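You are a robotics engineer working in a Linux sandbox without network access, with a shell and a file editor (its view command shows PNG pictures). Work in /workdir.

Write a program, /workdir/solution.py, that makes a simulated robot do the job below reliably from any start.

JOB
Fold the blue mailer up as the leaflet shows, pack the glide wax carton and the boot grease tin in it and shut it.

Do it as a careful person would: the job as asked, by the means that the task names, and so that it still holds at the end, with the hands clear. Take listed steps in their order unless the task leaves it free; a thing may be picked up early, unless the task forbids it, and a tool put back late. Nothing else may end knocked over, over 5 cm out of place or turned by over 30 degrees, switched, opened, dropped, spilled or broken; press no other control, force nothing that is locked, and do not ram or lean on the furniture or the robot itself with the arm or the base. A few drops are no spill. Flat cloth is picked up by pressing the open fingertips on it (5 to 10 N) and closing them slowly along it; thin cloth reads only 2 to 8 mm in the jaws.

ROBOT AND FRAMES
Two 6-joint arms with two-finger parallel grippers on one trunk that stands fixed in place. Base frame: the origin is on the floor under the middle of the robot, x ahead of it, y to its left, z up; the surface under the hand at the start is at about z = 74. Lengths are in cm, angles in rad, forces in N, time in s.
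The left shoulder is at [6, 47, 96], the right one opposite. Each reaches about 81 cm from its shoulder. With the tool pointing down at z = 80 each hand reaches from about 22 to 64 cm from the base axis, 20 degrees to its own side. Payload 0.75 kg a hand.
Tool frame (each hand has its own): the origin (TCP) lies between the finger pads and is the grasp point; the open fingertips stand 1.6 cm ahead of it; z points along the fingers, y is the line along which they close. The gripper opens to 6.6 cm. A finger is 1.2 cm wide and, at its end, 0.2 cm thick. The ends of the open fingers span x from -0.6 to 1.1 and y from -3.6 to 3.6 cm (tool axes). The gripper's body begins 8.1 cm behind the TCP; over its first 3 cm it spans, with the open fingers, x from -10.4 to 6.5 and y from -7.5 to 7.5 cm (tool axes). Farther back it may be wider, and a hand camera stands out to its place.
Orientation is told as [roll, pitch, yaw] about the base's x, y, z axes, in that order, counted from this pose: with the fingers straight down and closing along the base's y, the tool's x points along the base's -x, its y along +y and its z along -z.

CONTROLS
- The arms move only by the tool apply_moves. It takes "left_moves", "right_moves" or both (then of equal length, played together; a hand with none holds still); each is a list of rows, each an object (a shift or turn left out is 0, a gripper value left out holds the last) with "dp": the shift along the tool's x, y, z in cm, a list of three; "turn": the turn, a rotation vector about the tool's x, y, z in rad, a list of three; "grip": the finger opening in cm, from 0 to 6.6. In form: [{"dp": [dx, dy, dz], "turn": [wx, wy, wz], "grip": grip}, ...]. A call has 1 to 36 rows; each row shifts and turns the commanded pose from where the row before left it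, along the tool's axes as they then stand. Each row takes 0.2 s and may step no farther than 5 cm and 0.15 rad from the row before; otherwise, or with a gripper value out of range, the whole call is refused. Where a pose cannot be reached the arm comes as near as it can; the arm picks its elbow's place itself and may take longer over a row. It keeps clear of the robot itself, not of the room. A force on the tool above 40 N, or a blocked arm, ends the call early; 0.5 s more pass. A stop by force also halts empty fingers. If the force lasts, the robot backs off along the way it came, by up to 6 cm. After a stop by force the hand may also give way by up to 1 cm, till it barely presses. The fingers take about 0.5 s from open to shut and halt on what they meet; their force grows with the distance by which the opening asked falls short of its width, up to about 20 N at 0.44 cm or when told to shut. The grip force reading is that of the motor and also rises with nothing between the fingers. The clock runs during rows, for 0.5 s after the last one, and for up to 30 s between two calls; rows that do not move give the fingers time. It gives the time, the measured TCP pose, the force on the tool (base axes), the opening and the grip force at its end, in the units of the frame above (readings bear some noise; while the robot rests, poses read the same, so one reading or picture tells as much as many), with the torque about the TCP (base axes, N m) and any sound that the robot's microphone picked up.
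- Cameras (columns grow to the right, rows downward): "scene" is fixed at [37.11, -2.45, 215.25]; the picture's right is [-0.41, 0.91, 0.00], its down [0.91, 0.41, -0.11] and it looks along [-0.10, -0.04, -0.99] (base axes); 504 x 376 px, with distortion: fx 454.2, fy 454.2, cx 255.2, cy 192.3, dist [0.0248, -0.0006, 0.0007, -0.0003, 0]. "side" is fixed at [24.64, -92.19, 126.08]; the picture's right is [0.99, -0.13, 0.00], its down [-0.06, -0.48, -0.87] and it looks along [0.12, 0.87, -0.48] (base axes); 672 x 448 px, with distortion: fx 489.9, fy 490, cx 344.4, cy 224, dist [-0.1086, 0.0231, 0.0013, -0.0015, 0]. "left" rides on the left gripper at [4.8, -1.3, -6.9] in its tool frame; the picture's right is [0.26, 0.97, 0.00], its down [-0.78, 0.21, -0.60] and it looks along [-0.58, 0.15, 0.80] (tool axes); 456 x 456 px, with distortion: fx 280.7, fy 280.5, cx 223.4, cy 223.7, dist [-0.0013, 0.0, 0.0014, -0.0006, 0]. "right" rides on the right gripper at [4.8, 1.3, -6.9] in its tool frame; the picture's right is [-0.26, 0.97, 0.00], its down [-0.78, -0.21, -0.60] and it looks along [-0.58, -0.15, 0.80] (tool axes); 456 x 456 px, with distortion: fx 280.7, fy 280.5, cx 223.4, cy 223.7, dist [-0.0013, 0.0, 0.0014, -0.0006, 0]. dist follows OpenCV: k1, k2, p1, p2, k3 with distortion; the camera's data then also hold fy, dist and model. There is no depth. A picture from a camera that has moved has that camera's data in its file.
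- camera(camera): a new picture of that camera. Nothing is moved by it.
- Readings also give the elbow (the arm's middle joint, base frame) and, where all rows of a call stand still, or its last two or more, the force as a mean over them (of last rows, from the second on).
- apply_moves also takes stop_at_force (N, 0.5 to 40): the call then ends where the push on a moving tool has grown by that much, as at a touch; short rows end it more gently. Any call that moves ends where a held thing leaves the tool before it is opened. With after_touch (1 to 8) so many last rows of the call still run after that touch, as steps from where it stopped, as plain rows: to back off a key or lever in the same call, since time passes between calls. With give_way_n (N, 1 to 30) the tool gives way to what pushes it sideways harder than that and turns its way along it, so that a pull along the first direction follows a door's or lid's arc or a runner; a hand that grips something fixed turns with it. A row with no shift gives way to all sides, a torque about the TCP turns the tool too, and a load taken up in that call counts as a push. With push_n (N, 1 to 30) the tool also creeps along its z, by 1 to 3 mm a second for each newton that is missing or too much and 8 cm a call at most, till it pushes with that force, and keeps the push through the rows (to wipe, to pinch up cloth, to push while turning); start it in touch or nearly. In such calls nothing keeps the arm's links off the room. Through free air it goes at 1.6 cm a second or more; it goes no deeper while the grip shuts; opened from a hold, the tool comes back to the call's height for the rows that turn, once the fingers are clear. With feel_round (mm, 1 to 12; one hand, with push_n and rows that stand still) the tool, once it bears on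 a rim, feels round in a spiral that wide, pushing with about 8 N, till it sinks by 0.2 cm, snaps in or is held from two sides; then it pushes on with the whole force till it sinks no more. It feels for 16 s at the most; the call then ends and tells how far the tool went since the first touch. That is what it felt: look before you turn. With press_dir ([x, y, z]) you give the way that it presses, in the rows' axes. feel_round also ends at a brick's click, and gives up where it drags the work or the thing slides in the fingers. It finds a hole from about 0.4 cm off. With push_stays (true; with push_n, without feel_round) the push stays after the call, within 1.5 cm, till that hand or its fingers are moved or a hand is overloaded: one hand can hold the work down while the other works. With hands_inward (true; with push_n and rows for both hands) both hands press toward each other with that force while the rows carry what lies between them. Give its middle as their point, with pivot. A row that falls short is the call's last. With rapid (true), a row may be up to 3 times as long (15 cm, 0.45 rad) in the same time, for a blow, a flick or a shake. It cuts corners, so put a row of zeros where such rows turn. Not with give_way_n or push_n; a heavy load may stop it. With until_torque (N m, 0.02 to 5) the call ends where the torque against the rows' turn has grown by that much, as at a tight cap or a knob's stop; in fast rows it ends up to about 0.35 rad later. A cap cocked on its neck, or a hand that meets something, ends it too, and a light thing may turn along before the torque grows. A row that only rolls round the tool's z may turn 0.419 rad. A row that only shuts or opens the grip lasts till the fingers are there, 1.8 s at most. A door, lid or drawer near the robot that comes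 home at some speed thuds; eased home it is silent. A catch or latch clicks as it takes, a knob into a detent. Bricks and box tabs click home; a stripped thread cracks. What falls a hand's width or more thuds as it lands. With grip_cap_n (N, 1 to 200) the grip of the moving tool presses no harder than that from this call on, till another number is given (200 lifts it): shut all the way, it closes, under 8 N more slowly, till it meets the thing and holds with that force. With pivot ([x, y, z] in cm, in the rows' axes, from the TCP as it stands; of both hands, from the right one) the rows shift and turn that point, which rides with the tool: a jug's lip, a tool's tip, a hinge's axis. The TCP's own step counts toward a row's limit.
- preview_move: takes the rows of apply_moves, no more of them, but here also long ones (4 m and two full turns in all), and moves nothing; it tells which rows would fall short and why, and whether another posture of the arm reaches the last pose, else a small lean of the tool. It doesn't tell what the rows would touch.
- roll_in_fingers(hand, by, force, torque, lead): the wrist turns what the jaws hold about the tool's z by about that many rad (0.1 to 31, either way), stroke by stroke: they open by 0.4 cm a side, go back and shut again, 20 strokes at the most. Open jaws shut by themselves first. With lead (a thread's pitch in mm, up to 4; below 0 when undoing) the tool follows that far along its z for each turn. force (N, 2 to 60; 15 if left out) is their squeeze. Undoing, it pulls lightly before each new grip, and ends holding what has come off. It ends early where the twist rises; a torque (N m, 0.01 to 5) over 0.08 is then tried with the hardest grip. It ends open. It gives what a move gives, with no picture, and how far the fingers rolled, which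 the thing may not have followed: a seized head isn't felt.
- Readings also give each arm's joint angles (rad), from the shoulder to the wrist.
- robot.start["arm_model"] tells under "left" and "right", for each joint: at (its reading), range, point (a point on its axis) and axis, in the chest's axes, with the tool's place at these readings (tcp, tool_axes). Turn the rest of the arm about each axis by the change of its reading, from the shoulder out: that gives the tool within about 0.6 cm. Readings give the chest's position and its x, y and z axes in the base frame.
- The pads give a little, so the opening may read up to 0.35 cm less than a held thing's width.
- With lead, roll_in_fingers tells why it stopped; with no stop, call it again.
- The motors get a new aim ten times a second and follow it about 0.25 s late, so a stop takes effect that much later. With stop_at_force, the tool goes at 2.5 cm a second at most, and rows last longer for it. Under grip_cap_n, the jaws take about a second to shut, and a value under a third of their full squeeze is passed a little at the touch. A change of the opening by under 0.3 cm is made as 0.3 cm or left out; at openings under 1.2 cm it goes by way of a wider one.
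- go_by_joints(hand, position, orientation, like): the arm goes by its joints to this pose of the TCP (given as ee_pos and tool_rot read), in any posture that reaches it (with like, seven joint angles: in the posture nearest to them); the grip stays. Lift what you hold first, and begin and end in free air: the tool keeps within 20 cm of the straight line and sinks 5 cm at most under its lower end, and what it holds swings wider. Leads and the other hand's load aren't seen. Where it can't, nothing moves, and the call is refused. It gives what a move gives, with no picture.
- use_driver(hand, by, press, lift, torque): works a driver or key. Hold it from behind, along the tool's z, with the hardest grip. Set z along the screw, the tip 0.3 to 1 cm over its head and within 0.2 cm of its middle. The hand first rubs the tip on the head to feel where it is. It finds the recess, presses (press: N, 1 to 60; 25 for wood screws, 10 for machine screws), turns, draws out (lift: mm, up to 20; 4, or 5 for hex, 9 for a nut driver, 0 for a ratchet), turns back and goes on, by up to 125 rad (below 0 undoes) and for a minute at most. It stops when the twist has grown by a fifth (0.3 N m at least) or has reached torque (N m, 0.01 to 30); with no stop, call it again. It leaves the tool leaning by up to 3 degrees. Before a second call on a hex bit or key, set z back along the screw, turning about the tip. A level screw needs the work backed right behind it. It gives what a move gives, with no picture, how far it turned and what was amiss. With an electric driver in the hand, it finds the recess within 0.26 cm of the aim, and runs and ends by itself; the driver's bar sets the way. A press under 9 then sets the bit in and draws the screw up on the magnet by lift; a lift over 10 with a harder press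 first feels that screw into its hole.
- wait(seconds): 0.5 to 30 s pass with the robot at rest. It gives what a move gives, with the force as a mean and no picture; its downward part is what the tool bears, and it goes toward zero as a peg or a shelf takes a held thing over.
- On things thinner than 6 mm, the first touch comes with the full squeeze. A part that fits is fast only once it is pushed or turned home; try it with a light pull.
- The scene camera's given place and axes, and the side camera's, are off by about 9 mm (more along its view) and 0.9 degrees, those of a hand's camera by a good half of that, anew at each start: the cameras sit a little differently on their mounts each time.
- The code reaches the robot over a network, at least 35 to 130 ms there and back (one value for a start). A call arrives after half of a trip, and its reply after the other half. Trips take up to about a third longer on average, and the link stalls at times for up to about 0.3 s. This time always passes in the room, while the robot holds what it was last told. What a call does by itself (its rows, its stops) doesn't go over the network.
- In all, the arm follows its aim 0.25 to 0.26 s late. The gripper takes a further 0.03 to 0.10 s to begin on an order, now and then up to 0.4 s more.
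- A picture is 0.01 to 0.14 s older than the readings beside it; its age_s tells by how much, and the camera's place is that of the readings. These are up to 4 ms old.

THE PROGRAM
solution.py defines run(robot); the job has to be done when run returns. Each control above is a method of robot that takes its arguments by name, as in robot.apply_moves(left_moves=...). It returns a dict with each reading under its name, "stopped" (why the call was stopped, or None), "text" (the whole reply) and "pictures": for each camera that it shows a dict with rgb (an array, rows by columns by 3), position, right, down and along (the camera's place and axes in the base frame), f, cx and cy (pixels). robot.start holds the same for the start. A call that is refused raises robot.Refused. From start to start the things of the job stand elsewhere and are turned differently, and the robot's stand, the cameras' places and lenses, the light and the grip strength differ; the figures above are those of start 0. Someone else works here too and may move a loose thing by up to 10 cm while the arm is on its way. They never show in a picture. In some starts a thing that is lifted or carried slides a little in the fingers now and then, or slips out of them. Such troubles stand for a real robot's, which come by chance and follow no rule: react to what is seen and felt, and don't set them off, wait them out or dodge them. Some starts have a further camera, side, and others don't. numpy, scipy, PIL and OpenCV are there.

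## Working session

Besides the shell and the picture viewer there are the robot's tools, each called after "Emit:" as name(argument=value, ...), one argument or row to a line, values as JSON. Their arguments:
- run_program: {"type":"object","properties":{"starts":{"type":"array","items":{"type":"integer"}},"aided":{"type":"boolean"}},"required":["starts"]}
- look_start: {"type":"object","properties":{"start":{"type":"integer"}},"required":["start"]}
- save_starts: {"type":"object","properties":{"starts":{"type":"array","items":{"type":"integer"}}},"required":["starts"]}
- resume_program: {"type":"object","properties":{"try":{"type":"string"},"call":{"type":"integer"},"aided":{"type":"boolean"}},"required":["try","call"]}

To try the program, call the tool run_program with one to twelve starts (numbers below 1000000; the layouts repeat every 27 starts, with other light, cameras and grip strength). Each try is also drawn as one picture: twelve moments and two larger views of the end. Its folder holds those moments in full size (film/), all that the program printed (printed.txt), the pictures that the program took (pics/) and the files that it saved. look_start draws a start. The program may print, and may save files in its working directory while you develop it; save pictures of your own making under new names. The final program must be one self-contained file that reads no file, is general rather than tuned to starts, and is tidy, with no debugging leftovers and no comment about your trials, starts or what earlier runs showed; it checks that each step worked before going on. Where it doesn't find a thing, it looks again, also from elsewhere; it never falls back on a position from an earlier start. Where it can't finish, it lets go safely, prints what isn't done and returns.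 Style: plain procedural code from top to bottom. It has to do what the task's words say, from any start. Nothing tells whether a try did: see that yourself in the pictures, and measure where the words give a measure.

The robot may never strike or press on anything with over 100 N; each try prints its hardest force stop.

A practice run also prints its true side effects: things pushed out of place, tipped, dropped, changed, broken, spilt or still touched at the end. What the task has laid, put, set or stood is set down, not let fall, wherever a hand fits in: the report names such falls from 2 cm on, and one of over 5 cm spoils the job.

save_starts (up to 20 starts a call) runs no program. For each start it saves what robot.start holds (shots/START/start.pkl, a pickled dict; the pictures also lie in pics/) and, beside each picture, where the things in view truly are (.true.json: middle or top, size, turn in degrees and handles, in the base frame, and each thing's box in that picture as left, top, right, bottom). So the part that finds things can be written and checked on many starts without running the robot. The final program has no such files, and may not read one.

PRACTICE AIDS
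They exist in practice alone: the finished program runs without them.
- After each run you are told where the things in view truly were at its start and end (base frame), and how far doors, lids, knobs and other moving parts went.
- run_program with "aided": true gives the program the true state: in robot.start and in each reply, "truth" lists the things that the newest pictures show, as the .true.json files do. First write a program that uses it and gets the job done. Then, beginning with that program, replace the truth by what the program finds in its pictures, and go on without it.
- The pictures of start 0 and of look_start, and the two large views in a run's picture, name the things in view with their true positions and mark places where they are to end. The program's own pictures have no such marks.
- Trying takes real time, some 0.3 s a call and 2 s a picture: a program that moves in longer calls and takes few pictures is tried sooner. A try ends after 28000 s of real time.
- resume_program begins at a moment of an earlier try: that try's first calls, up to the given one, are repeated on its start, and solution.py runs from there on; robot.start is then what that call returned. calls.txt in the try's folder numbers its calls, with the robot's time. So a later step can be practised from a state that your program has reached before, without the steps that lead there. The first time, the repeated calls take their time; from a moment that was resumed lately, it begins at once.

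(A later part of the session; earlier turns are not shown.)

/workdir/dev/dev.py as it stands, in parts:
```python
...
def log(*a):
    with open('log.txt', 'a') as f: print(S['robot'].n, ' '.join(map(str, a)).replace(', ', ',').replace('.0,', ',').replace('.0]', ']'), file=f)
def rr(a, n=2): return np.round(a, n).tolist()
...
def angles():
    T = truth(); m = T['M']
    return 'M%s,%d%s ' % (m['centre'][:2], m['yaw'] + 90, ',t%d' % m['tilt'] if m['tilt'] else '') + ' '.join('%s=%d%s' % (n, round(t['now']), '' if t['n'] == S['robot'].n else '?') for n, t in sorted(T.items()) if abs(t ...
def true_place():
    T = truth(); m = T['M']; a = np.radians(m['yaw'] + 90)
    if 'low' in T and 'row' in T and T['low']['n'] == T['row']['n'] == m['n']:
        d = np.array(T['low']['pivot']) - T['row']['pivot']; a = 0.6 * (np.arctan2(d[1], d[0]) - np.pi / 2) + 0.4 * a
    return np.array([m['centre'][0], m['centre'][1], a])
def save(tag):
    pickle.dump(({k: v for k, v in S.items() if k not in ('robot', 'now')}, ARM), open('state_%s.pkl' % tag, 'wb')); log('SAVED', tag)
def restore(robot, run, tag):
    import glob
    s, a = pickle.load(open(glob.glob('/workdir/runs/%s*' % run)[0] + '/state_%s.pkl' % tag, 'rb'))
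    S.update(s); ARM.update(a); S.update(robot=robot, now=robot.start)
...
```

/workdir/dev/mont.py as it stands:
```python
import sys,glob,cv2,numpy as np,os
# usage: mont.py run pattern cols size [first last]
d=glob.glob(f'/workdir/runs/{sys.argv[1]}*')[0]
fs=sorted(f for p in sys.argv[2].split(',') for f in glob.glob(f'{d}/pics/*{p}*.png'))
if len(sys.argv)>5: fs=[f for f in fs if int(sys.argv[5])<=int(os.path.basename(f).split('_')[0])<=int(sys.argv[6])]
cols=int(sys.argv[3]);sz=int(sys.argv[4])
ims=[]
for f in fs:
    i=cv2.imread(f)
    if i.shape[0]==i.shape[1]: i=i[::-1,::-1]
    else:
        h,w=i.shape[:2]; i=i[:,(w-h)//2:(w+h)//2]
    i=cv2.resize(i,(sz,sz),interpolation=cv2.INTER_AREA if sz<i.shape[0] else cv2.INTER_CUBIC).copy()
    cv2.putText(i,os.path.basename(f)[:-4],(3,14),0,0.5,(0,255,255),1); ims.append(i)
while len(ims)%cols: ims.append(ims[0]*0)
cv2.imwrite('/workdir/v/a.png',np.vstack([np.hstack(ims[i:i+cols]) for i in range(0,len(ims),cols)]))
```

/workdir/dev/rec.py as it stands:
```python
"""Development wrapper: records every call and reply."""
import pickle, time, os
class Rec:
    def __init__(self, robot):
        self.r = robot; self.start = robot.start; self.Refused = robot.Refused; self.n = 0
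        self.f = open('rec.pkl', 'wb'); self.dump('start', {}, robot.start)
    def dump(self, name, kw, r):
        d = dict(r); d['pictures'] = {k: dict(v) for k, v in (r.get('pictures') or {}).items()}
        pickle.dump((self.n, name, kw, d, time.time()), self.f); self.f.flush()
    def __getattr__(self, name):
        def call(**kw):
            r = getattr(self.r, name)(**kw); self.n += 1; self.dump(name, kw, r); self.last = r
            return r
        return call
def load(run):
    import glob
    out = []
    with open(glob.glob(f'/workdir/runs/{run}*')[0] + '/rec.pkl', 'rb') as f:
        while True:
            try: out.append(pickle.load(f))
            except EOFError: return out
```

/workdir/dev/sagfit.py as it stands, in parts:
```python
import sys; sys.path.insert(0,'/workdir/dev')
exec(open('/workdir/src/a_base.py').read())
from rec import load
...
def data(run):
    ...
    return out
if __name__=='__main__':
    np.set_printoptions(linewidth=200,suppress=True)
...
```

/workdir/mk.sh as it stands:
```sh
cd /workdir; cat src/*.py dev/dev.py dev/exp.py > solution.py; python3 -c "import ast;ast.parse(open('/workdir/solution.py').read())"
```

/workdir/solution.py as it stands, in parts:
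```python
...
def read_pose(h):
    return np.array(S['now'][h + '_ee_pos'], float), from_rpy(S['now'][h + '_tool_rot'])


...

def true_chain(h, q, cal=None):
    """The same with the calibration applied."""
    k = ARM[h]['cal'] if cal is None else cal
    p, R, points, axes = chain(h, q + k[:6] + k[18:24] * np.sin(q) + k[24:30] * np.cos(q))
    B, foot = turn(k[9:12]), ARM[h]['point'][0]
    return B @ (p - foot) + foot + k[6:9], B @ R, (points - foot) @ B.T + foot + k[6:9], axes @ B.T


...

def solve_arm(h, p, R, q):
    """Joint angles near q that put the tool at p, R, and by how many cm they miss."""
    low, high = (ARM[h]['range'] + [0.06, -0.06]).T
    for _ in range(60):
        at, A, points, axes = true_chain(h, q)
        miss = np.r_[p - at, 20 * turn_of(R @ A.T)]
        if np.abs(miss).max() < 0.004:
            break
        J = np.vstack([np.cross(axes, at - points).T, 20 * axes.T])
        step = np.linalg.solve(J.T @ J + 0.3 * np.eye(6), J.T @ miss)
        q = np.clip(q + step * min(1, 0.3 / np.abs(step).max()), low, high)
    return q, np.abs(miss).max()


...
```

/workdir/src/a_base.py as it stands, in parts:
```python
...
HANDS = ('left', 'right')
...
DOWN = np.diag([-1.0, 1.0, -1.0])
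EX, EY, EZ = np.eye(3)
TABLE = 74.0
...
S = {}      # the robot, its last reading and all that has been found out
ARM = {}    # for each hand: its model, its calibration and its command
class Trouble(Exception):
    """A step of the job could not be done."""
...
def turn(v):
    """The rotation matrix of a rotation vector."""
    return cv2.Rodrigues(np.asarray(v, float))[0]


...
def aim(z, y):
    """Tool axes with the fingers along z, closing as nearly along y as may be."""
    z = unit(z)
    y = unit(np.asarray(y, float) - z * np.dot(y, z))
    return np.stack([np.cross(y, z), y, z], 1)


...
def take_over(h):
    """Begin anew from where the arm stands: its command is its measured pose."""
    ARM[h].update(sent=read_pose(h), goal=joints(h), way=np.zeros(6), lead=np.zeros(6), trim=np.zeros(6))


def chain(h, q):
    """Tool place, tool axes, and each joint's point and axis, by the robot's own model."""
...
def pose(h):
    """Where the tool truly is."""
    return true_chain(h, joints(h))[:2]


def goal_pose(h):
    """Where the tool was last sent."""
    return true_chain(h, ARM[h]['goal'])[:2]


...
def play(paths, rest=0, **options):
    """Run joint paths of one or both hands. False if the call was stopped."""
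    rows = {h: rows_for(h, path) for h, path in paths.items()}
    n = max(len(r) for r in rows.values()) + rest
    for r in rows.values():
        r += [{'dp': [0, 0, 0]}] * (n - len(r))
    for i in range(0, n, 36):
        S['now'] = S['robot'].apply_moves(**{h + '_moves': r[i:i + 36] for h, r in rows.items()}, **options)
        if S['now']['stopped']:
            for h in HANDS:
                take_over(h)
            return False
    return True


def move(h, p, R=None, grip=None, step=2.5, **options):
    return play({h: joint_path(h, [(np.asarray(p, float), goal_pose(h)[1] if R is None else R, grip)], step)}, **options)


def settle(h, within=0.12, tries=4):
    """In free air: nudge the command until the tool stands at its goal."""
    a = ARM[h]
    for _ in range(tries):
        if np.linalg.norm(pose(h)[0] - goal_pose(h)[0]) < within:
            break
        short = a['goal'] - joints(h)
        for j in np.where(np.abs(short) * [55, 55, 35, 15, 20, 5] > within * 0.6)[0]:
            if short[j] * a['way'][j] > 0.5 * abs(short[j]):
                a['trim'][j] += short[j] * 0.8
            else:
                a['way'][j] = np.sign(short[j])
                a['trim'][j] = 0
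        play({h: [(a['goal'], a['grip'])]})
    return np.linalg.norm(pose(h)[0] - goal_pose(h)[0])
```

```bash
cd /workdir; cat > dev/sag2.py <<'E'
exec(open('/workdir/dev/sagfit.py').read().split("if __name__")[0])
np.set_printoptions(linewidth=200,suppress=True)
for run in sys.argv[1:]:
    D=data(run)
    for h in HANDS:
        rows=[]
        for n,hh,qc,qm,hist,F,ch in D:
            if hh!=h or ch[0][2]<80: continue
            w=np.zeros(6)
            for d in np.diff(hist,axis=0): w=np.clip(w+d/0.012,-1,1)
            rows.append((qm-qc,w))
        if len(rows)<5: continue
        E=np.array([r[0] for r in rows])*1000; W=np.array([r[1] for r in rows])
        res=[np.linalg.lstsq(np.c_[np.ones(len(E)),-W[:,j]],E[:,j],rcond=None)[0] for j in range(6)]
        sd=[np.std(E[:,j]-np.c_[np.ones(len(E)),-W[:,j]]@res[j]) for j in range(6)]
        print(run,h[0],len(E),'sag',np.round([r[0] for r in res]),'rub',np.round([r[1] for r in res]),'sd',np.round(sd))
E
python3 dev/sag2.py 003 004 008_start13 008_start26 009 010 2>&1 | tail -20; grep -n "sag\|rub" dev/*.py | grep -v sagfit | grep -v sag2 | head
```

```text
Traceback (most recent call last):
  File "/workdir/dev/sag2.py", line 4, in <module>
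    D=data(run)
  File "<string>", line 6, in data
  File "/workdir/dev/rec.py", line 18, in load
    with open(glob.glob(f'/workdir/runs/{run}*')[0] + '/rec.pkl', 'rb') as f:
         ~~~~^^^^^^^^^^^^^^^^^^^^^^^^^^^^^^^^^^^^^^^^^^^^^^^^^^^^^^^^^^
FileNotFoundError: [Errno 2] No such file or directory: '/workdir/runs/003_start0/rec.pkl'
dev/mont.py:2:# usage: mont.py run pattern cols size [first last]
```

```bash
cd /workdir; ls runs/*/rec.pkl; python3 dev/sag2.py 004 005 008_start13 008_start26 009 010 2>&1 | tail -20
```

```text
runs/008_start13/rec.pkl
runs/008_start26/rec.pkl
runs/010_start13/rec.pkl
Traceback (most recent call last):
  File "/workdir/dev/sag2.py", line 4, in <module>
    D=data(run)
  File "<string>", line 6, in data
  File "/workdir/dev/rec.py", line 18, in load
    with open(glob.glob(f'/workdir/runs/{run}*')[0] + '/rec.pkl', 'rb') as f:
         ~~~~^^^^^^^^^^^^^^^^^^^^^^^^^^^^^^^^^^^^^^^^^^^^^^^^^^^^^^^^^^
FileNotFoundError: [Errno 2] No such file or directory: '/workdir/runs/004_start13/rec.pkl'
```

```bash
cd /workdir; python3 dev/sag2.py 008_start13 008_start26 010 2>&1 | tail -20; cat runs/008_start13/calls.txt | cut -c1-120 | sed -n 1,12p
```

```text
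008_start13 l 47 sag [ 1. 13.  7. -3.  1.  3.] rub [ 3. 11.  9.  5.  5.  4.] sd [3. 4. 6. 6. 4. 7.]
008_start13 r 47 sag [ 1. 15. 13. -1. -5.  1.] rub [ 2. 14. 10.  5.  4.  4.] sd [3. 6. 8. 6. 5. 6.]
008_start26 l 47 sag [ 1. 18.  7. -3.  1.  2.] rub [ 2. 13.  8.  2.  5.  4.] sd [2. 4. 5. 3. 4. 4.]
008_start26 r 47 sag [ 1. 18.  8. -2. -1. -2.] rub [ 2. 13. 10.  3.  5.  4.] sd [3. 3. 5. 4. 4. 4.]
010 l 10 sag [-3.  2.  1.  2.  1. -2.] rub [ 2. 12.  8.  8.  4.  7.] sd [4. 4. 5. 5. 2. 6.]
010 r 19 sag [-1.  0. -2.  0.  4. -1.] rub [ 3. 11.  8.  7.  5.  4.] sd [4. 3. 5. 8. 4. 8.]
1 2.4 s apply_moves
2 3.8 s go_by_joints
3 5.8 s apply_moves
4 5.8 s camera
5 6.6 s apply_moves
6 7.4 s apply_moves
7 8.2 s apply_moves
8 9.0 s apply_moves
9 9.0 s camera
10 11.5 s apply_moves
11 11.6 s camera
12 13.2 s apply_moves
```

```bash
cd /workdir; python3 - <<'E'
s=open('src/a_base.py').read()
s=s.replace('''def settle(h''','''def resync(h):
    """Give the arm its command as a whole pose, so that it is known exactly."""
    a = ARM[h]
    a.update(way=np.zeros(6), trim=np.zeros(6), lead=-a['sag'])
    p, R = a['sent'] = chain(h, a['goal'] + a['lead'])[:2]
    S['now'] = S['robot'].go_by_joints(hand=h, position=p.tolist(), like=S['now'][h + '_joint angles'],
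                                       orientation=Rotation.from_matrix(R @ DOWN).as_euler('xyz').tolist())


def settle(h''')
open('src/a_base.py','w').write(s)
E
cp dev/exp.py dev/exp_survey.py
cat >> dev/dev.py <<'E'
def W(u, v, z=0):
    x, y, a = S['place']
    return np.array([x, y, TABLE]) + turn([0, 0, a]) @ [u, v, z]
def D(u, v, z=0):
    return turn([0, 0, S['place'][2]]) @ [u, v, z]
def B(p):
    x, y, a = S['place']
    return turn([0, 0, -a]) @ (np.array(p) - [x, y, TABLE])
def tip(h, s=0):
    return np.array([0.3, s * S['now'][h + '_opening'] / 2, 1.64])
def st(tag, h, s=0):
    p, R = pose(h); g, G = goal_pose(h); pt = tip(h, s)
    extra = S['now']['text'].split('chest axes')[1].split('\n', 1)[1:] if 'chest axes' in S['now']['text'] else ''
    log(tag, h[0], rr(B(p + R @ pt)), 'e', rr(p + R @ pt - g - G @ pt), 'F', rr(S['now'][h + '_ft_force'], 0), 'g', S['now'][h + '_opening'], angles(), S['now']['stopped'] or '', extra or '')
def goto(h, at, R, grip, s=0, **kw):
    return move(h, at - R @ [0.3, s * grip / 2, 1.64], R, grip, **kw)
def snap(*names):
    for n in names or ('side',):
        S['robot'].camera(camera=n)
def touch(h, depth, s=0):
    """go down till the tool lags by depth"""
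    for i in range(8):
        lag = pose(h)[0][2] - goal_pose(h)[0][2]
        if i and lag > depth - 0.05: break
        move(h, goal_pose(h)[0] - EZ * (0.6 if i == 0 else min(0.35, depth - lag + 0.05)), step=0.5); st('touch', h, s)
def retruth():
    S['place'] = true_place() + S['gauge']
E
cat > dev/exp.py <<'E'
def run(robot):
    robot = Rec(robot); restore(robot, '010', 'cal'); snap('scene')
    S['gauge'] = S['place'] - true_place(); S['gauge'][2] = 0; log('gauge', rr(S['gauge']))
    for h in HANDS: resync(h)
    move('right', [33, -25, 92], DOWN)
    Rl = aim(D(0, -0.45, -1), D(-1, 0, 0))
    Rl = aim(D(0.0, -0.45, -1), D(0, 1, 0))
    goto('left', W(2.5, 6.5, 8), Rl, 0); goto('left', W(2.5, 6.5, 1.0), Rl, 0, step=1); st('hold', 'left'); touch('left', 0.5)
    h = 'right'
    R = aim(D(0.35, 0.3, -1), D(1, 0, 0))
    goto(h, W(-12.7, -5, 6), R, 6.6, -1); goto(h, W(-12.7, -5, 1.0), R, 6.6, -1, step=1); st('near', h, -1); touch(h, 0.3, -1)
    snap('side'); save('edge')
    play({h: [(ARM[h]['goal'], 0)]}, rest=5, grip_cap_n=4); st('closed', h, -1); snap('side')
    g = S['now'][h + '_opening']; p0 = goal_pose(h)[0]
    for a in (10, 20, 30, 45, 60):
        r = np.radians(a)
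        move(h, p0 + D(6.3 * (1 - np.cos(r)), 0, 6.3 * np.sin(r) + 0.3), step=0.6); st('lift %d' % a, h, -1)
    snap('side', 'right')
    play({h: [(ARM[h]['goal'], 6.6)]}, rest=2); st('open', h, -1); snap('side')
E
sh mk.sh
```

```text
(no output)
```

Emit:
resume_program(
  try="runs/010_start13",
  call=34,
  aided=true,
)

```text
start 13: the program crashed; ended at 52 s after 9 calls; force stops 0; side effects: coach mailer is still touched; picture: runs/011_start13/film.png
truly, at the start (base frame, cm): blue mailer middle [36.8, 0.3, 74.1], turned -91.0 degrees; glide wax carton middle [48.6, 25.7, 74.9], turned -35.0 degrees; blue mailer inside top [37.2, 0.2, 74.3], turned -91.0 degrees; boot grease tin middle [44.0, -35.3, 74.9], turned -97.0 degrees; blue mailer right wall top middle [36.5, -15.7, 74.1], turned to 0.0 degrees (shut 90.0, open 0.0); blue mailer right outer wall middle [36.6, -12.2, 74.1], turned to -0.0 degrees (shut 90.0, open 0.0); blue mailer right inner wall middle [36.5, -19.2, 74.1], turned to 0.0 degrees (shut 90.0, open 0.0); blue mailer right back ear middle [45.3, -11.4, 74.1], turned to 0.0 degrees (shut 90.0, open 0.0); blue mailer right front ear middle [27.9, -11.1, 74.1], turned to -0.0 degrees (shut 90.0, open 0.0); blue mailer left outer wall middle [37.0, 12.7, 74.1], turned to -0.0 degrees (shut 90.0, open 0.0); blue mailer left front ear middle [28.3, 11.9, 74.1], turned to -0.0 degrees (shut 90.0, open 0.0); blue mailer right lid wing middle [54.1, -10.6, 74.1], turned to 0.0 degrees (shut 90.0, open 0.0); blue mailer left wall top middle [37.1, 16.2, 74.1], turned to 0.0 degrees (shut 90.0, open 0.0); blue mailer back wall middle [45.6, 0.1, 74.1], turned to -0.0 degrees (shut 90.0, open 0.0); blue mailer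 left inner wall middle [37.2, 19.7, 74.1], turned to 0.0 degrees (shut 90.0, open 0.0); blue mailer front wall middle [28.0, 0.4, 74.1], turned to 0.0 degrees (shut 90.0, open 0.0)
truly, at the end (base frame, cm): blue mailer middle [37.0, 0.0, 74.1], turned -91.0 degrees; glide wax carton middle [48.6, 25.7, 74.9], turned -35.0 degrees; blue mailer inside top [37.4, 0.0, 74.3], turned -91.0 degrees; boot grease tin middle [44.0, -35.3, 74.9], turned -97.0 degrees; blue mailer left outer wall middle [37.2, 12.5, 74.2], turned to 0.0 degrees (shut 90.0, open 0.0); blue mailer left back ear middle [45.9, 11.3, 74.2], turned to 0.0 degrees (shut 90.0, open 0.0); blue mailer left wall top middle [37.3, 16.0, 74.2], turned to -0.0 degrees (shut 90.0, open 0.0); blue mailer back wall middle [45.8, -0.2, 74.1], turned to 0.0 degrees (shut 90.0, open 0.0); blue mailer left front ear middle [28.5, 11.6, 74.2], turned to 0.0 degrees (shut 90.0, open 0.0); blue mailer left inner wall middle [37.3, 19.4, 74.2], turned to -0.0 degrees (shut 90.0, open 0.0); blue mailer front wall middle [28.2, 0.1, 74.2], turned to 0.0 degrees (shut 90.0, open 0.0); blue mailer left lid wing middle [54.7, 10.2, 74.2], turned to 0.0 degrees (shut 90.0, open 0.0); blue mailer lid middle [54.5, -0.3, 74.2], turned to -0.0 degrees (shut 90.0, open 0.0); blue mailer right inner wall middle [36.7, -19.4, 74.2], turned to 0.0 degrees (shut 90.0, open 0.0); blue mailer right back ear middle [45.5, -11.6, 74.2], turned to 0.0 degrees (shut 90.0, open 0.0); blue mailer right outer wall middle [36.8, -12.5, 74.2], turned to 0.0 degrees (shut 90.0, open 0.0)
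truly, parts that move: blue mailer right wall top turns from 90 (shut) to 0 (open) degrees: 0 at the start, 0 to 0 on the way, 0 at the end; blue mailer right outer wall turns from 90 (shut) to 0 (open) degrees: -0 at the start, -0 to -0 on the way, 0 at the end; blue mailer right inner wall turns from 90 (shut) to 0 (open) degrees: 0 at the start, 0 to 0 on the way, 0 at the end; blue mailer right back ear turns from 90 (shut) to 0 (open) degrees: 0 at the start, 0 to 0 on the way, 0 at the end; blue mailer right front ear turns from 90 (shut) to 0 (open) degrees: -0 at the start, -0 to -0 on the way, -0 at the end; blue mailer left outer wall turns from 90 (shut) to 0 (open) degrees: -0 at the start, -0 to -0 on the way, 0 at the end; blue mailer left front ear turns from 90 (shut) to 0 (open) degrees: -0 at the start, -0 to -0 on the way, 0 at the end; blue mailer right lid wing turns from 90 (shut) to 0 (open) degrees: 0 at the start, 0 to 0 on the way, 0 at the end
Traceback (most recent call last):
  File "solution.py", line 462, in run
    goto(h, W(-12.7, -5, 6), R, 6.6, -1); goto(h, W(-12.7, -5, 1.0), R, 6.6, -1, step=1); st('near', h, -1); touch(h, 0.3, -1)
    ~~~~^^^^^^^^^^^^^^^^^^^^^^^^^^^^^^^^
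  File "solution.py", line 440, in goto
    return move(h, at - R @ [0.3, s * grip / 2, 1.64], R, grip, **kw)
  File "solution.py", line 188, in move
    return play({h: joint_path(h, [(np.asarray(p, float), goal_pose(h)[1] if R is None else R, grip)], step)}, **options)
                    ~~~~~~~~~~^^^^^^^^^^^^^^^^^^^^^^^^^^^^^^^^^^^^^^^^^^^^^^^^^^^^^^^^^^^^^^^^^^^^^^^^^^^^^^
  File "solution.py", line 148, in joint_path
    raise Trouble('the %s hand cannot reach %s' % (h, np.round(p1, 1)))
<run_path>.Trouble: the right hand cannot reach [26.4 -5.9 82.4]
```

```bash
cd /workdir; cat > dev/fake.py <<'E'
"""Kinematic stand-in: python3 dev/fake.py RUN CALL  (dry-runs solution.py from that recorded reply)"""
import sys, os, copy, pickle, numpy as np
sys.path.insert(0, '/workdir/dev')
from rec import load
G = {}
exec(compile(open('/workdir/solution.py').read(), '/workdir/solution.py', 'exec'), G)
class Fake:
    class Refused(Exception): pass
    def __init__(s, start):
        s.start = start; s.now = dict(start); s.cmd = {}; s.q = {}; s.pics = dict(start.get('pictures') or {})
    def init(s):
        if not s.cmd:
            for h in G['HANDS']:
                s.q[h] = np.array(s.now[h + '_joint angles'])[G['JOINTS']]; s.cmd[h] = G['ARM'][h]['sent']
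    def put(s, h):
        a = G['ARM'][h]; q = a['goal'].copy()
        p, R = G['true_chain'](h, q)[:2]; g = a['grip']
        low = min((p + R @ [0.3, k * g / 2, 1.64])[2] for k in (-1, 1))
        if low < 74.15: q = G['solve_arm'](h, p + [0, 0, 74.15 - low], R, q)[0]
        j = np.zeros(7); j[G['JOINTS']] = q; p, R = G['chain'](h, q)[:2]
        s.now = dict(s.now); s.now.update({h + '_joint angles': j.tolist(), h + '_ee_pos': p.tolist(), h + '_opening': g, 'stopped': None,
            h + '_tool_rot': G['Rotation'].from_matrix(R @ G['DOWN']).as_euler('xyz').tolist()})
    def apply_moves(s, **kw):
        for h in G['HANDS']:
            if h + '_moves' in kw: s.put(h)
        return s.now
    def go_by_joints(s, hand, **kw): s.put(hand); return s.now
    def wait(s, **kw): return s.now
    def camera(s, camera): return dict(s.now, pictures=s.pics)
if __name__ == '__main__':
    rec = load(sys.argv[1]); r = [x for x in rec if x[0] == int(sys.argv[2])][0][3]
    os.makedirs('/tmp/fake', exist_ok=True); os.chdir('/tmp/fake'); open('log.txt', 'w')
    G['run'](Fake(r))
    if len(sys.argv) > 3: print(open('log.txt').read())
    print('dry run ok')
E
python3 - <<'E'
import pickle,numpy as np
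s=pickle.load(open('/workdir/shots/13/start.pkl','rb'))
m=s['arm_model']['right']
for k in m: print(k,np.round(m[k],2).tolist())
E
python3 dev/fake.py 010 34 2>&1 | tail -1; cat runs/011*/log.txt
```

```text
at [0.78, 0.39, 0.0, 1.3, 0.0, 1.47, 0.77]
range [[-3.05, 3.05], [-1.82, 1.22], [0.0, 0.0], [0.03, 3.11], [-3.05, 3.05], [-1.83, 2.2], [-3.05, 3.05]]
point [[6.0, -47.0, -4.81], [6.0, -47.0, 0.0], [6.0, -47.0, 0.0], [18.06, -35.12, 25.47], [32.2, -21.18, 23.11], [39.28, -14.21, 21.93], [39.14, -14.31, 11.46]]
axis [[0.0, 0.0, 1.0], [-0.7, 0.71, 0.0], [0.0, 0.0, 0.0], [-0.7, 0.71, 0.0], [0.71, 0.7, -0.12], [-0.7, 0.71, 0.0], [-0.01, -0.01, -1.0]]
KeyError: 'left_joint angles'
1 gauge [-0.21,-0.41,0]
6 hold l [2.45,6.54,0.81] e [-0.05,0.04,-0.19] F [1,-1,4] g 0.0 M[36.8,0.3],-1   
7 touch l [2.44,6.51,0.45] e [-0.06,0.01,0.05] F [-7,8,7] g 0.0 M[36.8,0.2],-1   
8 touch l [2.54,6.36,0.44] e [0.04,-0.14,0.39] F [-8,8,13] g 0.0 M[36.9,0.1],-1   
9 touch l [2.59,6.32,0.35] e [0.09,-0.19,0.46] F [-5,6,11] g 0.0 M[37,0],-1   Traceback (most recent call last):
  File "<stdin>", line 4, in <module>
    return _wrapfunc(a, 'round', decimals=decimals, out=out)
    return _wrapit(obj, method, *args, **kwds)
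    result = getattr(arr, method)(*args, **kwds)
numpy._core._exceptions._UFuncOutputCastingError: Cannot cast ufunc 'multiply' output from dtype('float64') to dtype('bool') with casting rule 'same_kind'
```

```bash
cd /workdir; python3 - <<'E'
s=open('dev/fake.py').read()
s=s.replace("r = [x for x in rec if x[0] == int(sys.argv[2])][0][3]","r = {}\n    for x in rec:\n        if x[0] <= int(sys.argv[2]): r.update({k: v for k, v in x[3].items() if v is not None and not (isinstance(v, (list, dict)) and not v)}, stopped=None)")
open('dev/fake.py','w').write(s)
s=open('src/a_base.py').read()
s=s.replace("raise Trouble('the %s hand cannot reach %s' % (h, np.round(p1, 1)))","raise Trouble('the %s hand cannot reach %s' % (h, np.round(p1, 1)) + str(np.round(q, 2)))")
open('src/a_base.py','w').write(s)
E
sh mk.sh; python3 dev/fake.py 010 34 2>&1 | tail -1
```

```text
Trouble: the right hand cannot reach [26.4 -5.9 82.4][ 1.14  0.36  1.98 -0.31  0.44  2.99]
```

```bash
cd /workdir; sed -i 's/R = aim(D(0.35, 0.3, -1), D(1, 0, 0))/R = aim(D(0.35, 0.3, -1), D(-1, 0, 0))/; s/R, 6.6, -1/R, 6.6, 1/g; s/h, -1)/h, 1)/g; s/0.3, -1)$/0.3, 1)/' dev/exp.py; grep -n "touch(h" dev/exp.py; sh mk.sh; python3 dev/fake.py 010 34 2>&1 | tail -1
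```

```text
11:    goto(h, W(-12.7, -5, 6), R, 6.6, 1); goto(h, W(-12.7, -5, 1.0), R, 6.6, 1, step=1); st('near', h, 1); touch(h, 0.3, 1)
dry run ok
```

Emit:
resume_program(
  try="runs/010_start13",
  call=34,
  aided=true,
)

```text
start 13: the program ran to its end; ended at 72 s after 24 calls; force stops 0; side effects: coach mailer is still touched; picture: runs/012_start13/film.png
truly, at the start (base frame, cm): blue mailer middle [36.8, 0.3, 74.1], turned -91.0 degrees; glide wax carton middle [48.6, 25.7, 74.9], turned -35.0 degrees; blue mailer inside top [37.2, 0.2, 74.3], turned -91.0 degrees; boot grease tin middle [44.0, -35.3, 74.9], turned -97.0 degrees; blue mailer right wall top middle [36.5, -15.7, 74.1], turned to 0.0 degrees (shut 90.0, open 0.0); blue mailer right outer wall middle [36.6, -12.2, 74.1], turned to -0.0 degrees (shut 90.0, open 0.0); blue mailer right inner wall middle [36.5, -19.2, 74.1], turned to 0.0 degrees (shut 90.0, open 0.0); blue mailer right back ear middle [45.3, -11.4, 74.1], turned to 0.0 degrees (shut 90.0, open 0.0); blue mailer right front ear middle [27.9, -11.1, 74.1], turned to -0.0 degrees (shut 90.0, open 0.0); blue mailer left outer wall middle [37.0, 12.7, 74.1], turned to -0.0 degrees (shut 90.0, open 0.0); blue mailer left front ear middle [28.3, 11.9, 74.1], turned to -0.0 degrees (shut 90.0, open 0.0); blue mailer right lid wing middle [54.1, -10.6, 74.1], turned to 0.0 degrees (shut 90.0, open 0.0); blue mailer left wall top middle [37.1, 16.2, 74.1], turned to 0.0 degrees (shut 90.0, open 0.0); blue mailer back wall middle [45.6, 0.1, 74.1], turned to -0.0 degrees (shut 90.0, open 0.0); blue mailer left inner wall middle [37.2, 19.7, 74.1], turned to 0.0 degrees (shut 90.0, open 0.0); blue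 mailer front wall middle [28.0, 0.4, 74.1], turned to 0.0 degrees (shut 90.0, open 0.0)
truly, at the end (base frame, cm): blue mailer middle [37.1, -0.1, 74.1], turned -91.0 degrees; glide wax carton middle [48.6, 25.7, 74.9], turned -35.0 degrees; blue mailer inside top [37.5, -0.1, 74.3], turned -91.0 degrees; boot grease tin middle [44.0, -35.3, 74.9], turned -97.0 degrees; blue mailer left outer wall middle [37.3, 12.4, 74.2], turned to 0.0 degrees (shut 90.0, open 0.0); blue mailer left back ear middle [46.0, 11.2, 74.2], turned to 0.0 degrees (shut 90.0, open 0.0); blue mailer left wall top middle [37.4, 15.9, 74.2], turned to -0.0 degrees (shut 90.0, open 0.0); blue mailer back wall middle [45.9, -0.3, 74.1], turned to 0.0 degrees (shut 90.0, open 0.0); blue mailer front wall middle [28.3, 0.0, 74.2], turned to 0.0 degrees (shut 90.0, open 0.0); blue mailer left front ear middle [28.6, 11.5, 74.2], turned to 0.0 degrees (shut 90.0, open 0.0); blue mailer left inner wall middle [37.4, 19.3, 74.2], turned to -0.0 degrees (shut 90.0, open 0.0); blue mailer right front ear middle [28.3, -11.5, 74.2], turned to 0.0 degrees (shut 90.0, open 0.0); blue mailer right outer wall middle [36.9, -12.6, 74.2], turned to 0.0 degrees (shut 90.0, open 0.0); blue mailer left lid wing middle [54.8, 10.1, 74.2], turned to 0.0 degrees (shut 90.0, open 0.0); blue mailer lid middle [54.6, -0.4, 74.1], turned to -0.0 degrees (shut 90.0, open 0.0); blue mailer right wall top middle [36.8, -16.1, 74.2], turned to 0.0 degrees (shut 90.0, open 0.0)
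truly, parts that move: blue mailer right wall top turns from 90 (shut) to 0 (open) degrees: 0 at the start, 0 to 0 on the way, 0 at the end; blue mailer right outer wall turns from 90 (shut) to 0 (open) degrees: -0 at the start, -0 to -0 on the way, 0 at the end; blue mailer right inner wall turns from 90 (shut) to 0 (open) degrees: 0 at the start, 0 to 0 on the way, 0 at the end; blue mailer right back ear turns from 90 (shut) to 0 (open) degrees: 0 at the start, 0 to 0 on the way, 0 at the end; blue mailer right front ear turns from 90 (shut) to 0 (open) degrees: -0 at the start, -0 to -0 on the way, 0 at the end; blue mailer left outer wall turns from 90 (shut) to 0 (open) degrees: -0 at the start, -0 to -0 on the way, 0 at the end; blue mailer left front ear turns from 90 (shut) to 0 (open) degrees: -0 at the start, -0 to -0 on the way, 0 at the end; blue mailer right lid wing turns from 90 (shut) to 0 (open) degrees: 0 at the start, 0 to 0 on the way, 0 at the end
```

```bash
cd /workdir; cat runs/012*/log.txt; python3 dev/mont.py 012 side,right 3 400
```

```text
1 gauge [-0.21,-0.41,0]
6 hold l [2.45,6.54,0.81] e [-0.05,0.04,-0.19] F [1,-1,4] g 0.0 M[36.8,0.3],-1   
7 touch l [2.44,6.51,0.45] e [-0.06,0.01,0.05] F [-7,8,7] g 0.0 M[36.8,0.2],-1   
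8 touch l [2.54,6.36,0.44] e [0.04,-0.14,0.39] F [-8,8,13] g 0.0 M[36.9,0.1],-1   
9 touch l [2.59,6.32,0.35] e [0.09,-0.19,0.46] F [-5,6,11] g 0.0 M[37,0],-1   
11 near r [-12.91,-5.07,2.89] e [-0.21,-0.06,1.89] F [-0,2,6] g 6.6 M[37.1,-0.1],-1   
12 touch r [-12.91,-5.04,2.89] e [-0.21,-0.04,2.49] F [0,1,8] g 6.6 M[37.1,-0.1],-1   
13 SAVED edge
14 closed r [-9.69,-5.39,3.83] e [-0.12,-0.08,2.43] F [-1,-4,6] g 0.0 M[37.1,-0.1],-1   
16 lift 10 r [-9.76,-5.77,4.73] e [-0.29,-0.47,1.93] F [-0,1,-8] g 0.0 M[37.1,-0.1],-1   
17 lift 20 r [-9.28,-5.29,6.24] e [-0.09,0.01,2.38] F [-0,-0,-7] g 0.0 M[37.1,-0.1],-1   
18 lift 30 r [-8.71,-5.36,7.26] e [0.01,-0.06,2.41] F [-0,1,-8] g 0.0 M[37.1,-0.1],-1   
19 lift 45 r [-7.74,-5.26,8.57] e [-0.01,0.04,2.41] F [-0,2,-7] g 0.0 M[37.1,-0.1],-1   
20 lift 60 r [-6.41,-5.36,9.53] e [0.01,-0.05,2.37] F [1,2,-8] g 0.0 M[37.1,-0.1],-1   
23 open r [-9.47,-4.87,8.76] e [0.09,0.13,2.6] F [1,4,-5] g 6.6 M[37.1,-0.1],-1   
```

View /workdir/v/a.png

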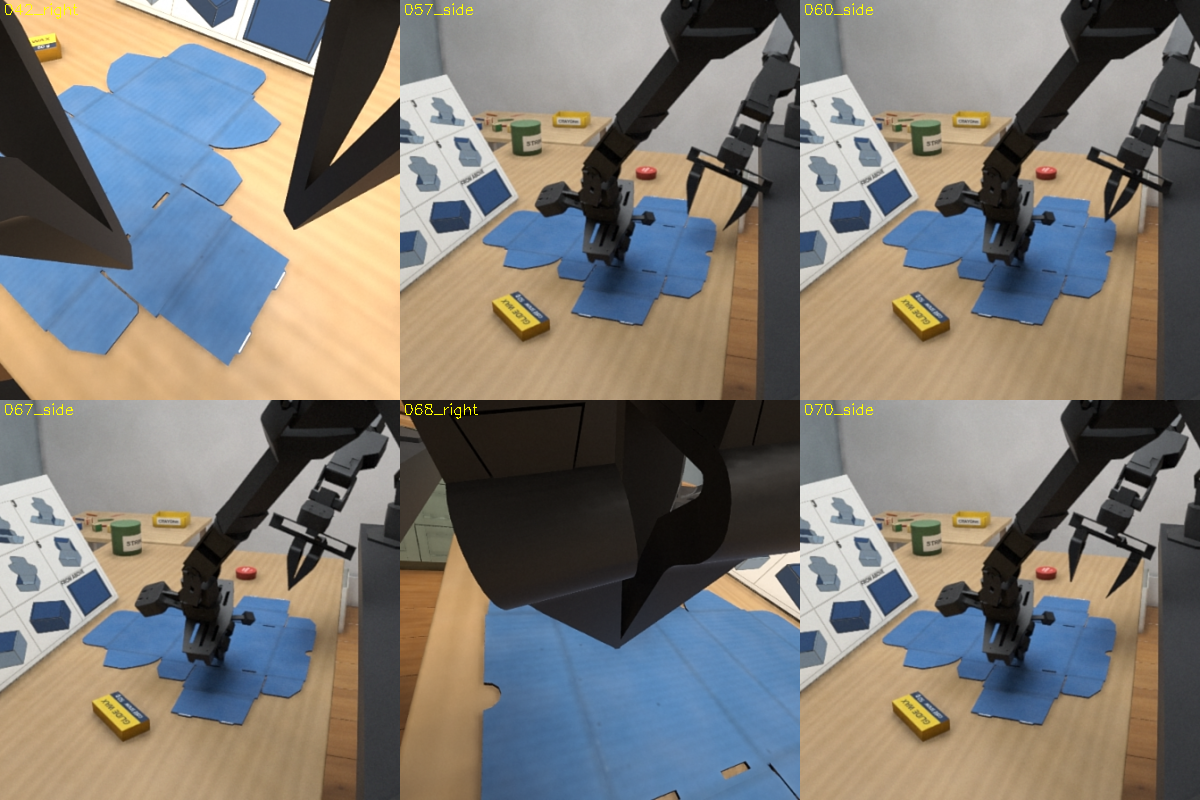

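```bash
cd /workdir; python3 - <<'E'
import sys; sys.path.insert(0,'dev')
from rec import load
r=load('012')
for n in (11,12):
    print(r[n][3]['text'][:420].replace('\n',' | ')); print('...',r[n][3]['text'][-200:].replace('\n',' | '))
print([k for k in r[11][3]])
E
```

```text
t: 57.5 | left_ee_pos: [39.31, 6.84, 75.46] | left_tool_rot: [-0.395, -0.028, -0.077] | left_ft_force: [-4.1, 5.1, 10.4] | left_moment: [0.1, 0.2, -0.06] | left_opening: 0.0 | left_gripper_force: 22.8 | left_joint angles: [0.771, 0.735, 0.0, 1.581, 0.511, 0.607, 0.297] | left_elbow: [23.62, 29.9, 114.31] | right_ee_pos: [26.68, -5.54, 79.25] | right_tool_rot: [-0.257, -0.334, 1.424] | right_ft_force: [-0.2, 1.8, 6.1] | right_moment: [-0.23,
... dy; short by 0.9 cm and 0.0 rad) | right joints allow a turn about the tool's z of: [2.269, 0.0] | chest position: [-0.0, 0.0, 95.98] | chest axes: [[1.0, 0.0, 0.0002], [0.0, 1.0, 0.0], [-0.0002, 0.0, 1.0]]
t: 58.5 | left_ee_pos: [39.32, 6.84, 75.46] | left_tool_rot: [-0.395, -0.028, -0.077] | left_ft_force: [-4.9, 4.8, 10.1] | left_moment: [0.1, 0.23, -0.1] | left_opening: 0.0 | left_gripper_force: 22.9 | left_joint angles: [0.771, 0.735, 0.0, 1.581, 0.511, 0.607, 0.297] | left_elbow: [23.62, 29.9, 114.31] | right_ee_pos: [26.68, -5.55, 79.24] | right_tool_rot: [-0.257, -0.335, 1.424] | right_ft_force: [0.4, 0.7, 7.8] | right_moment: [-0.32, 
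... ght_elbow: [13.2, -29.4, 119.99] | right joints allow a turn about the tool's z of: [2.269, 0.0] | chest position: [-0.0, 0.0, 95.98] | chest axes: [[1.0, 0.0, 0.0002], [0.0, 1.0, 0.0], [-0.0002, 0.0, 1.0]]
['stopped', 'text', 't', 'left_ee_pos', 'left_tool_rot', 'left_ft_force', 'left_moment', 'left_opening', 'left_gripper_force', 'left_joint angles', 'left_elbow', 'right_ee_pos', 'right_tool_rot', 'right_ft_force', 'right_moment', 'right_opening', 'right_gripper_force', 'right_joint angles', 'right_elbow', 'right hand out of reach, approached as far as the arm can', "right joints allow a turn about the tool's z of", 'chest position', 'chest axes', 'truth', 'pictures']
```

```bash
cd /workdir; python3 - <<'E'
import sys; sys.path.insert(0,'dev')
from rec import load
r=load('012')
print(r[11][3]['right hand out of reach, approached as far as the arm can'])
print([l for l in r[11][3]['text'].split('\n') if 'reach' in l])
print(r[12][3]['right_joint angles'])
E
```

```text
row 5 (row 5: the arm would meet the robot's body; short by 0.9 cm and 0.0 rad)
["right hand out of reach, approached as far as the arm can: row 5 (row 5: the arm would meet the robot's body; short by 0.9 cm and 0.0 rad)"]
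[1.182, 0.473, 0.0, 1.944, -0.478, 0.379, 0.216]
```

```bash
cd /workdir; python3 - <<'E'
s=open('src/a_base.py').read()
s=s.replace('''        if S['now']['stopped']:
            for h in HANDS:
                take_over(h)
            return False
''','''        if S['now']['stopped'] or 'out of reach' in S['now']['text']:
            for h in HANDS:
                take_over(h)
            return False
''')
open('src/a_base.py','w').write(s)
s=open('dev/dev.py').read()
s=s.replace('''    extra = S['now']['text'].split('chest axes')[1].split('\\n', 1)[1:] if 'chest axes' in S['now']['text'] else \'\'
    log(tag, h[0], rr(B(''','''    extra = [l[-70:] for l in S['now']['text'].split('\\n') if 'reach' in l or 'sound' in l or 'heard' in l]
    log(tag, h[0], rr(B(''')
open('dev/dev.py','w').write(s)
E
cat > dev/exp.py <<'E'
def run(robot):
    robot = Rec(robot); restore(robot, '010', 'cal'); snap('scene')
    S['gauge'] = S['place'] - true_place(); S['gauge'][2] = 0
    for h in HANDS: resync(h)
    move('right', [33, -25, 92], DOWN)
    Rl = aim(D(0.0, -0.6, -1), D(0, 1, 0))
    goto('left', W(-4, 6.5, 8), Rl, 0); goto('left', W(-4, 6.5, 1.0), Rl, 0, step=1); touch('left', 0.5)
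    h = 'right'
    R = aim(D(0, 0.45, -1), D(0, 1, 0))
    goto(h, W(-8.3, -15.0, 6), R, 6.6, -1); goto(h, W(-8.3, -15.0, 1.0), R, 6.6, -1, step=1); st('near', h, -1); touch(h, 0.3, -1)
    snap('right'); save('edge')
    play({h: [(ARM[h]['goal'], 0)]}, rest=5, grip_cap_n=4); st('closed', h, -1); snap('side')
    p0 = goal_pose(h)[0]
    for a in (10, 20, 30, 45, 60):
        r = np.radians(a)
        move(h, p0 + D(0, 5.2 * (1 - np.cos(r)), 5.2 * np.sin(r) + 0.3), step=0.6); st('lift %d' % a, h, -1)
    snap('side', 'right')
    play({h: [(ARM[h]['goal'], 6.6)]}, rest=2); st('open', h, -1); snap('side')
E
sh mk.sh; python3 dev/fake.py 010 34 2>&1 | tail -1
```

```text
dry run ok
```

Emit:
resume_program(
  try="runs/010_start13",
  call=34,
  aided=true,
)

```text
start 13: the program ran to its end; ended at 73 s after 26 calls; force stops 0; side effects: coach mailer is still touched; picture: runs/013_start13/film.png
truly, at the start (base frame, cm): blue mailer middle [36.8, 0.3, 74.1], turned -91.0 degrees; glide wax carton middle [48.6, 25.7, 74.9], turned -35.0 degrees; blue mailer inside top [37.2, 0.2, 74.3], turned -91.0 degrees; boot grease tin middle [44.0, -35.3, 74.9], turned -97.0 degrees; blue mailer right wall top middle [36.5, -15.7, 74.1], turned to 0.0 degrees (shut 90.0, open 0.0); blue mailer right outer wall middle [36.6, -12.2, 74.1], turned to -0.0 degrees (shut 90.0, open 0.0); blue mailer right inner wall middle [36.5, -19.2, 74.1], turned to 0.0 degrees (shut 90.0, open 0.0); blue mailer right back ear middle [45.3, -11.4, 74.1], turned to 0.0 degrees (shut 90.0, open 0.0); blue mailer right front ear middle [27.9, -11.1, 74.1], turned to -0.0 degrees (shut 90.0, open 0.0); blue mailer left outer wall middle [37.0, 12.7, 74.1], turned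 to -0.0 degrees (shut 90.0, open 0.0); blue mailer left front ear middle [28.3, 11.9, 74.1], turned to -0.0 degrees (shut 90.0, open 0.0); blue mailer right lid wing middle [54.1, -10.6, 74.1], turned to 0.0 degrees (shut 90.0, open 0.0); blue mailer left wall top middle [37.1, 16.2, 74.1], turned to 0.0 degrees (shut 90.0, open 0.0); blue mailer back wall middle [45.6, 0.1, 74.1], turned to -0.0 degrees (shut 90.0, open 0.0); blue mailer left inner wall middle [37.2, 19.7, 74.1], turned to 0.0 degrees (shut 90.0, open 0.0); blue mailer front wall middle [28.0, 0.4, 74.1], turned to 0.0 degrees (shut 90.0, open 0.0)
truly, at the end (base frame, cm): blue mailer middle [37.4, 0.6, 74.1], turned -93.0 degrees; glide wax carton middle [48.6, 25.7, 74.9], turned -35.0 degrees; blue mailer inside top [37.8, 0.6, 74.3], turned -93.0 degrees; boot grease tin middle [44.0, -35.3, 74.9], turned -97.0 degrees; blue mailer left front ear middle [29.3, 12.5, 74.2], turned to 0.0 degrees (shut 90.0, open 0.0); blue mailer left outer wall middle [38.0, 13.1, 74.2], turned to 0.0 degrees (shut 90.0, open 0.0); blue mailer right front ear middle [28.3, -10.4, 74.2], turned to -0.0 degrees (shut 90.0, open 0.0); blue mailer front wall middle [28.7, 1.0, 74.2], turned to 0.0 degrees (shut 90.0, open 0.0); blue mailer left wall top middle [38.1, 16.6, 74.2], turned to 0.0 degrees (shut 90.0, open 0.0); blue mailer right outer wall middle [36.9, -11.8, 74.2], turned to 0.1 degrees (shut 90.0, open 0.0); blue mailer right wall top middle [36.7, -15.3, 74.2], turned to 0.0 degrees (shut 90.0, open 0.0); blue mailer left inner wall middle [38.3, 20.0, 74.2], turned to -0.0 degrees (shut 90.0, open 0.0); blue mailer left back ear middle [46.6, 11.7, 74.2], turned to 0.0 degrees (shut 90.0, open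 0.0); blue mailer back wall middle [46.2, 0.3, 74.2], turned to -0.0 degrees (shut 90.0, open 0.0); blue mailer right inner wall middle [36.6, -18.7, 74.2], turned to 0.0 degrees (shut 90.0, open 0.0); blue mailer right back ear middle [45.6, -11.2, 74.2], turned to 0.0 degrees (shut 90.0, open 0.0)
truly, parts that move: blue mailer right wall top turns from 90 (shut) to 0 (open) degrees: 0 at the start, 0 to 0 on the way, 0 at the end; blue mailer right outer wall turns from 90 (shut) to 0 (open) degrees: -0 at the start, -0 to 0.1 on the way, 0.1 at the end; blue mailer right inner wall turns from 90 (shut) to 0 (open) degrees: 0 at the start, 0 to 0 on the way, 0 at the end; blue mailer right back ear turns from 90 (shut) to 0 (open) degrees: 0 at the start, 0 to 0 on the way, 0 at the end; blue mailer right front ear turns from 90 (shut) to 0 (open) degrees: -0 at the start, -0 to 1.1 on the way, -0 at the end; blue mailer left outer wall turns from 90 (shut) to 0 (open) degrees: -0 at the start, -0 to -0 on the way, 0 at the end; blue mailer left front ear turns from 90 (shut) to 0 (open) degrees: -0 at the start, -0 to -0 on the way, 0 at the end; blue mailer right lid wing turns from 90 (shut) to 0 (open) degrees: 0 at the start, 0 to 0 on the way, 0 at the end
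```

```bash
cd /workdir; cat runs/013*/log.txt
```

```text
7 touch l [-3.86,6.36,0.43] e [0.14,-0.14,0.03] F [-4,6,5] g 0.0 M[36.8,0.2],-1   
8 touch l [-3.8,6.14,0.46] e [0.2,-0.37,0.42] F [-6,8,12] g 0.0 M[36.9,0.1],-1   
9 touch l [-3.77,6.1,0.41] e [0.22,-0.41,0.5] F [-4,6,10] g 0.0 M[36.9,0],-1   
11 near r [-8.39,-15.03,0.87] e [-0.09,-0.03,-0.13] F [-1,0,4] g 6.6 M[37,0],-1   
12 touch r [-8.47,-15.05,0.33] e [-0.17,-0.05,-0.07] F [1,0,5] g 6.6 M[37,0],-1   
13 touch r [-8.48,-15.1,0.19] e [-0.19,-0.1,0.14] F [-3,-6,11] g 6.6 M[37,0],-1   
14 touch r [-8.44,-15.1,0.21] e [-0.14,-0.1,0.37] F [-7,-10,18] g 6.6 M[37,0],-1   
15 SAVED edge
16 closed r [-8.24,-13.74,0.33] e [0.05,-0.72,-0.4] F [-3,-8,5] g 2.27 M[37.4,0.6],-2 rfe=1  
18 lift 10 r [-8.28,-12,2.47] e [0.02,-0.09,0.08] F [2,2,-7] g 0.0 M[37.4,0.7],-3   
19 lift 20 r [-8.13,-11.55,3.46] e [0.17,0.13,0.19] F [1,2,-8] g 0.0 M[37.4,0.7],-3   
20 lift 30 r [-8.01,-11.3,4.31] e [0.29,-0.01,0.22] F [1,0,-8] g 0.0 M[37.4,0.7],-3   
21 lift 45 r [-7.99,-10.43,5.34] e [0.31,0.04,0.17] F [1,1,-7] g 0.0 M[37.4,0.7],-3   
22 lift 60 r [-8.19,-9.14,6.22] e [0.11,0.25,0.23] F [1,0,-8] g 0.0 M[37.4,0.7],-3   
25 open r [-8.27,-12.01,4.94] e [0.03,0.39,0.3] F [0,2,-6] g 6.6 M[37.4,0.6],-3   
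```

```bash
cd /workdir; tail -13 runs/013*/calls.txt | tr '\n' ';'; python3 - <<'E'
import sys; sys.path.insert(0,'dev')
from rec import load
r=load('013')
for n in (14,16,17,18):
    d=r[n][3]; print(n,r[n][1],d.get('t'),d.get('right_opening'),d.get('right_gripper_force'),[(t['now']) for t in d['truth'] if 'right front ear' in t['name']])
E
python3 - <<'E'
import cv2,glob,numpy as np
fs=sorted(glob.glob('/workdir/runs/013*/pics/*'));print([f.split('/')[-1] for f in fs if f.endswith('png')][-8:])
E
python3 dev/mont.py 013 right,side 2 500 55 62
```

```text
48 58.3 s apply_moves;49 58.4 s camera;50 65.0 s apply_moves;51 65.1 s camera;52 67.0 s apply_moves;53 68.0 s apply_moves;54 68.9 s apply_moves;55 70.1 s apply_moves;56 71.3 s apply_moves;57 71.4 s camera;58 71.4 s camera;59 73.0 s apply_moves;60 73.1 s camera;14 apply_moves 58.3 6.6 0.0 [0.0]
16 apply_moves 65.0 2.27 2.6 [1.1]
17 camera None None None [1.1]
18 apply_moves 67.0 0.0 21.6 [-0.0]
['042_right.png', '043_scene.png', '059_right.png', '062_side.png', '069_side.png', '070_right.png', '072_side.png']
```

View /workdir/v/a.png

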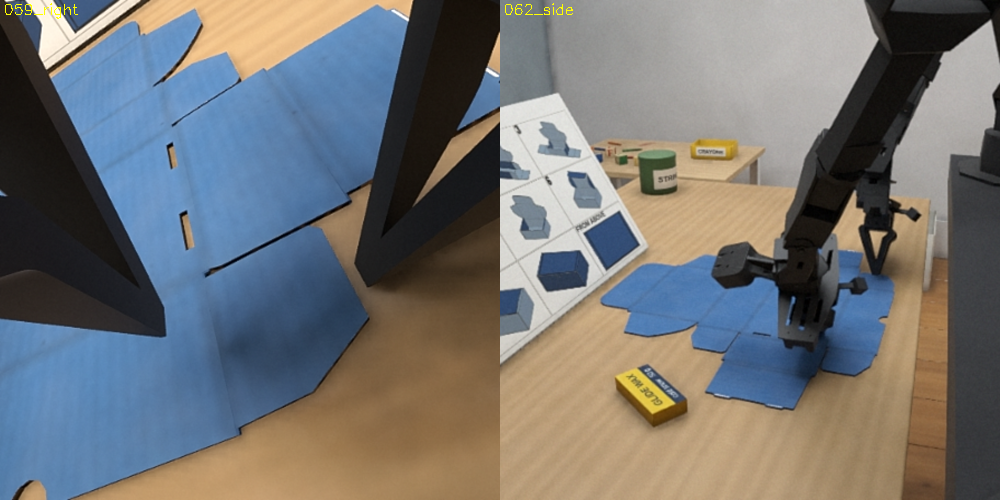

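```bash
cd /workdir; cat >> dev/dev.py <<'E'
def sh(tag, h, s=0):
    p, R = pose(h); g, G = goal_pose(h); pt = tip(h, s)
    log(tag, rr(B(p + R @ pt)), 'e', rr(p + R @ pt - g - G @ pt, 1), 'F', rr(S['now'][h + '_ft_force'], 0), S['now'][h + '_opening'], angles(), S['now']['stopped'] or '')
E
cat > dev/exp.py <<'E'
def run(robot):
    robot = Rec(robot); restore(robot, '013', 'edge'); h = 'right'
    for g in (6.0, 5.4, 4.8, 4.2, 3.6):
        play({h: [(ARM[h]['goal'], g)]}, rest=1); sh('g', h, -1)
    p0 = goal_pose(h)[0]
    for z in (0.1, 0.2, 0.3, 0.5, 0.8, 1.2, 1.8, 2.5, 3.3, 4, 4.6):
        move(h, p0 + D(0, 5.2 - np.sqrt(5.2 ** 2 - z * z), z), step=0.3); sh('z %.1f' % z, h, -1)
    snap('right')
    play({h: [(ARM[h]['goal'], 6.6)]}, rest=2); sh('open', h, -1)
E
sh mk.sh
```

```text
(no output)
```

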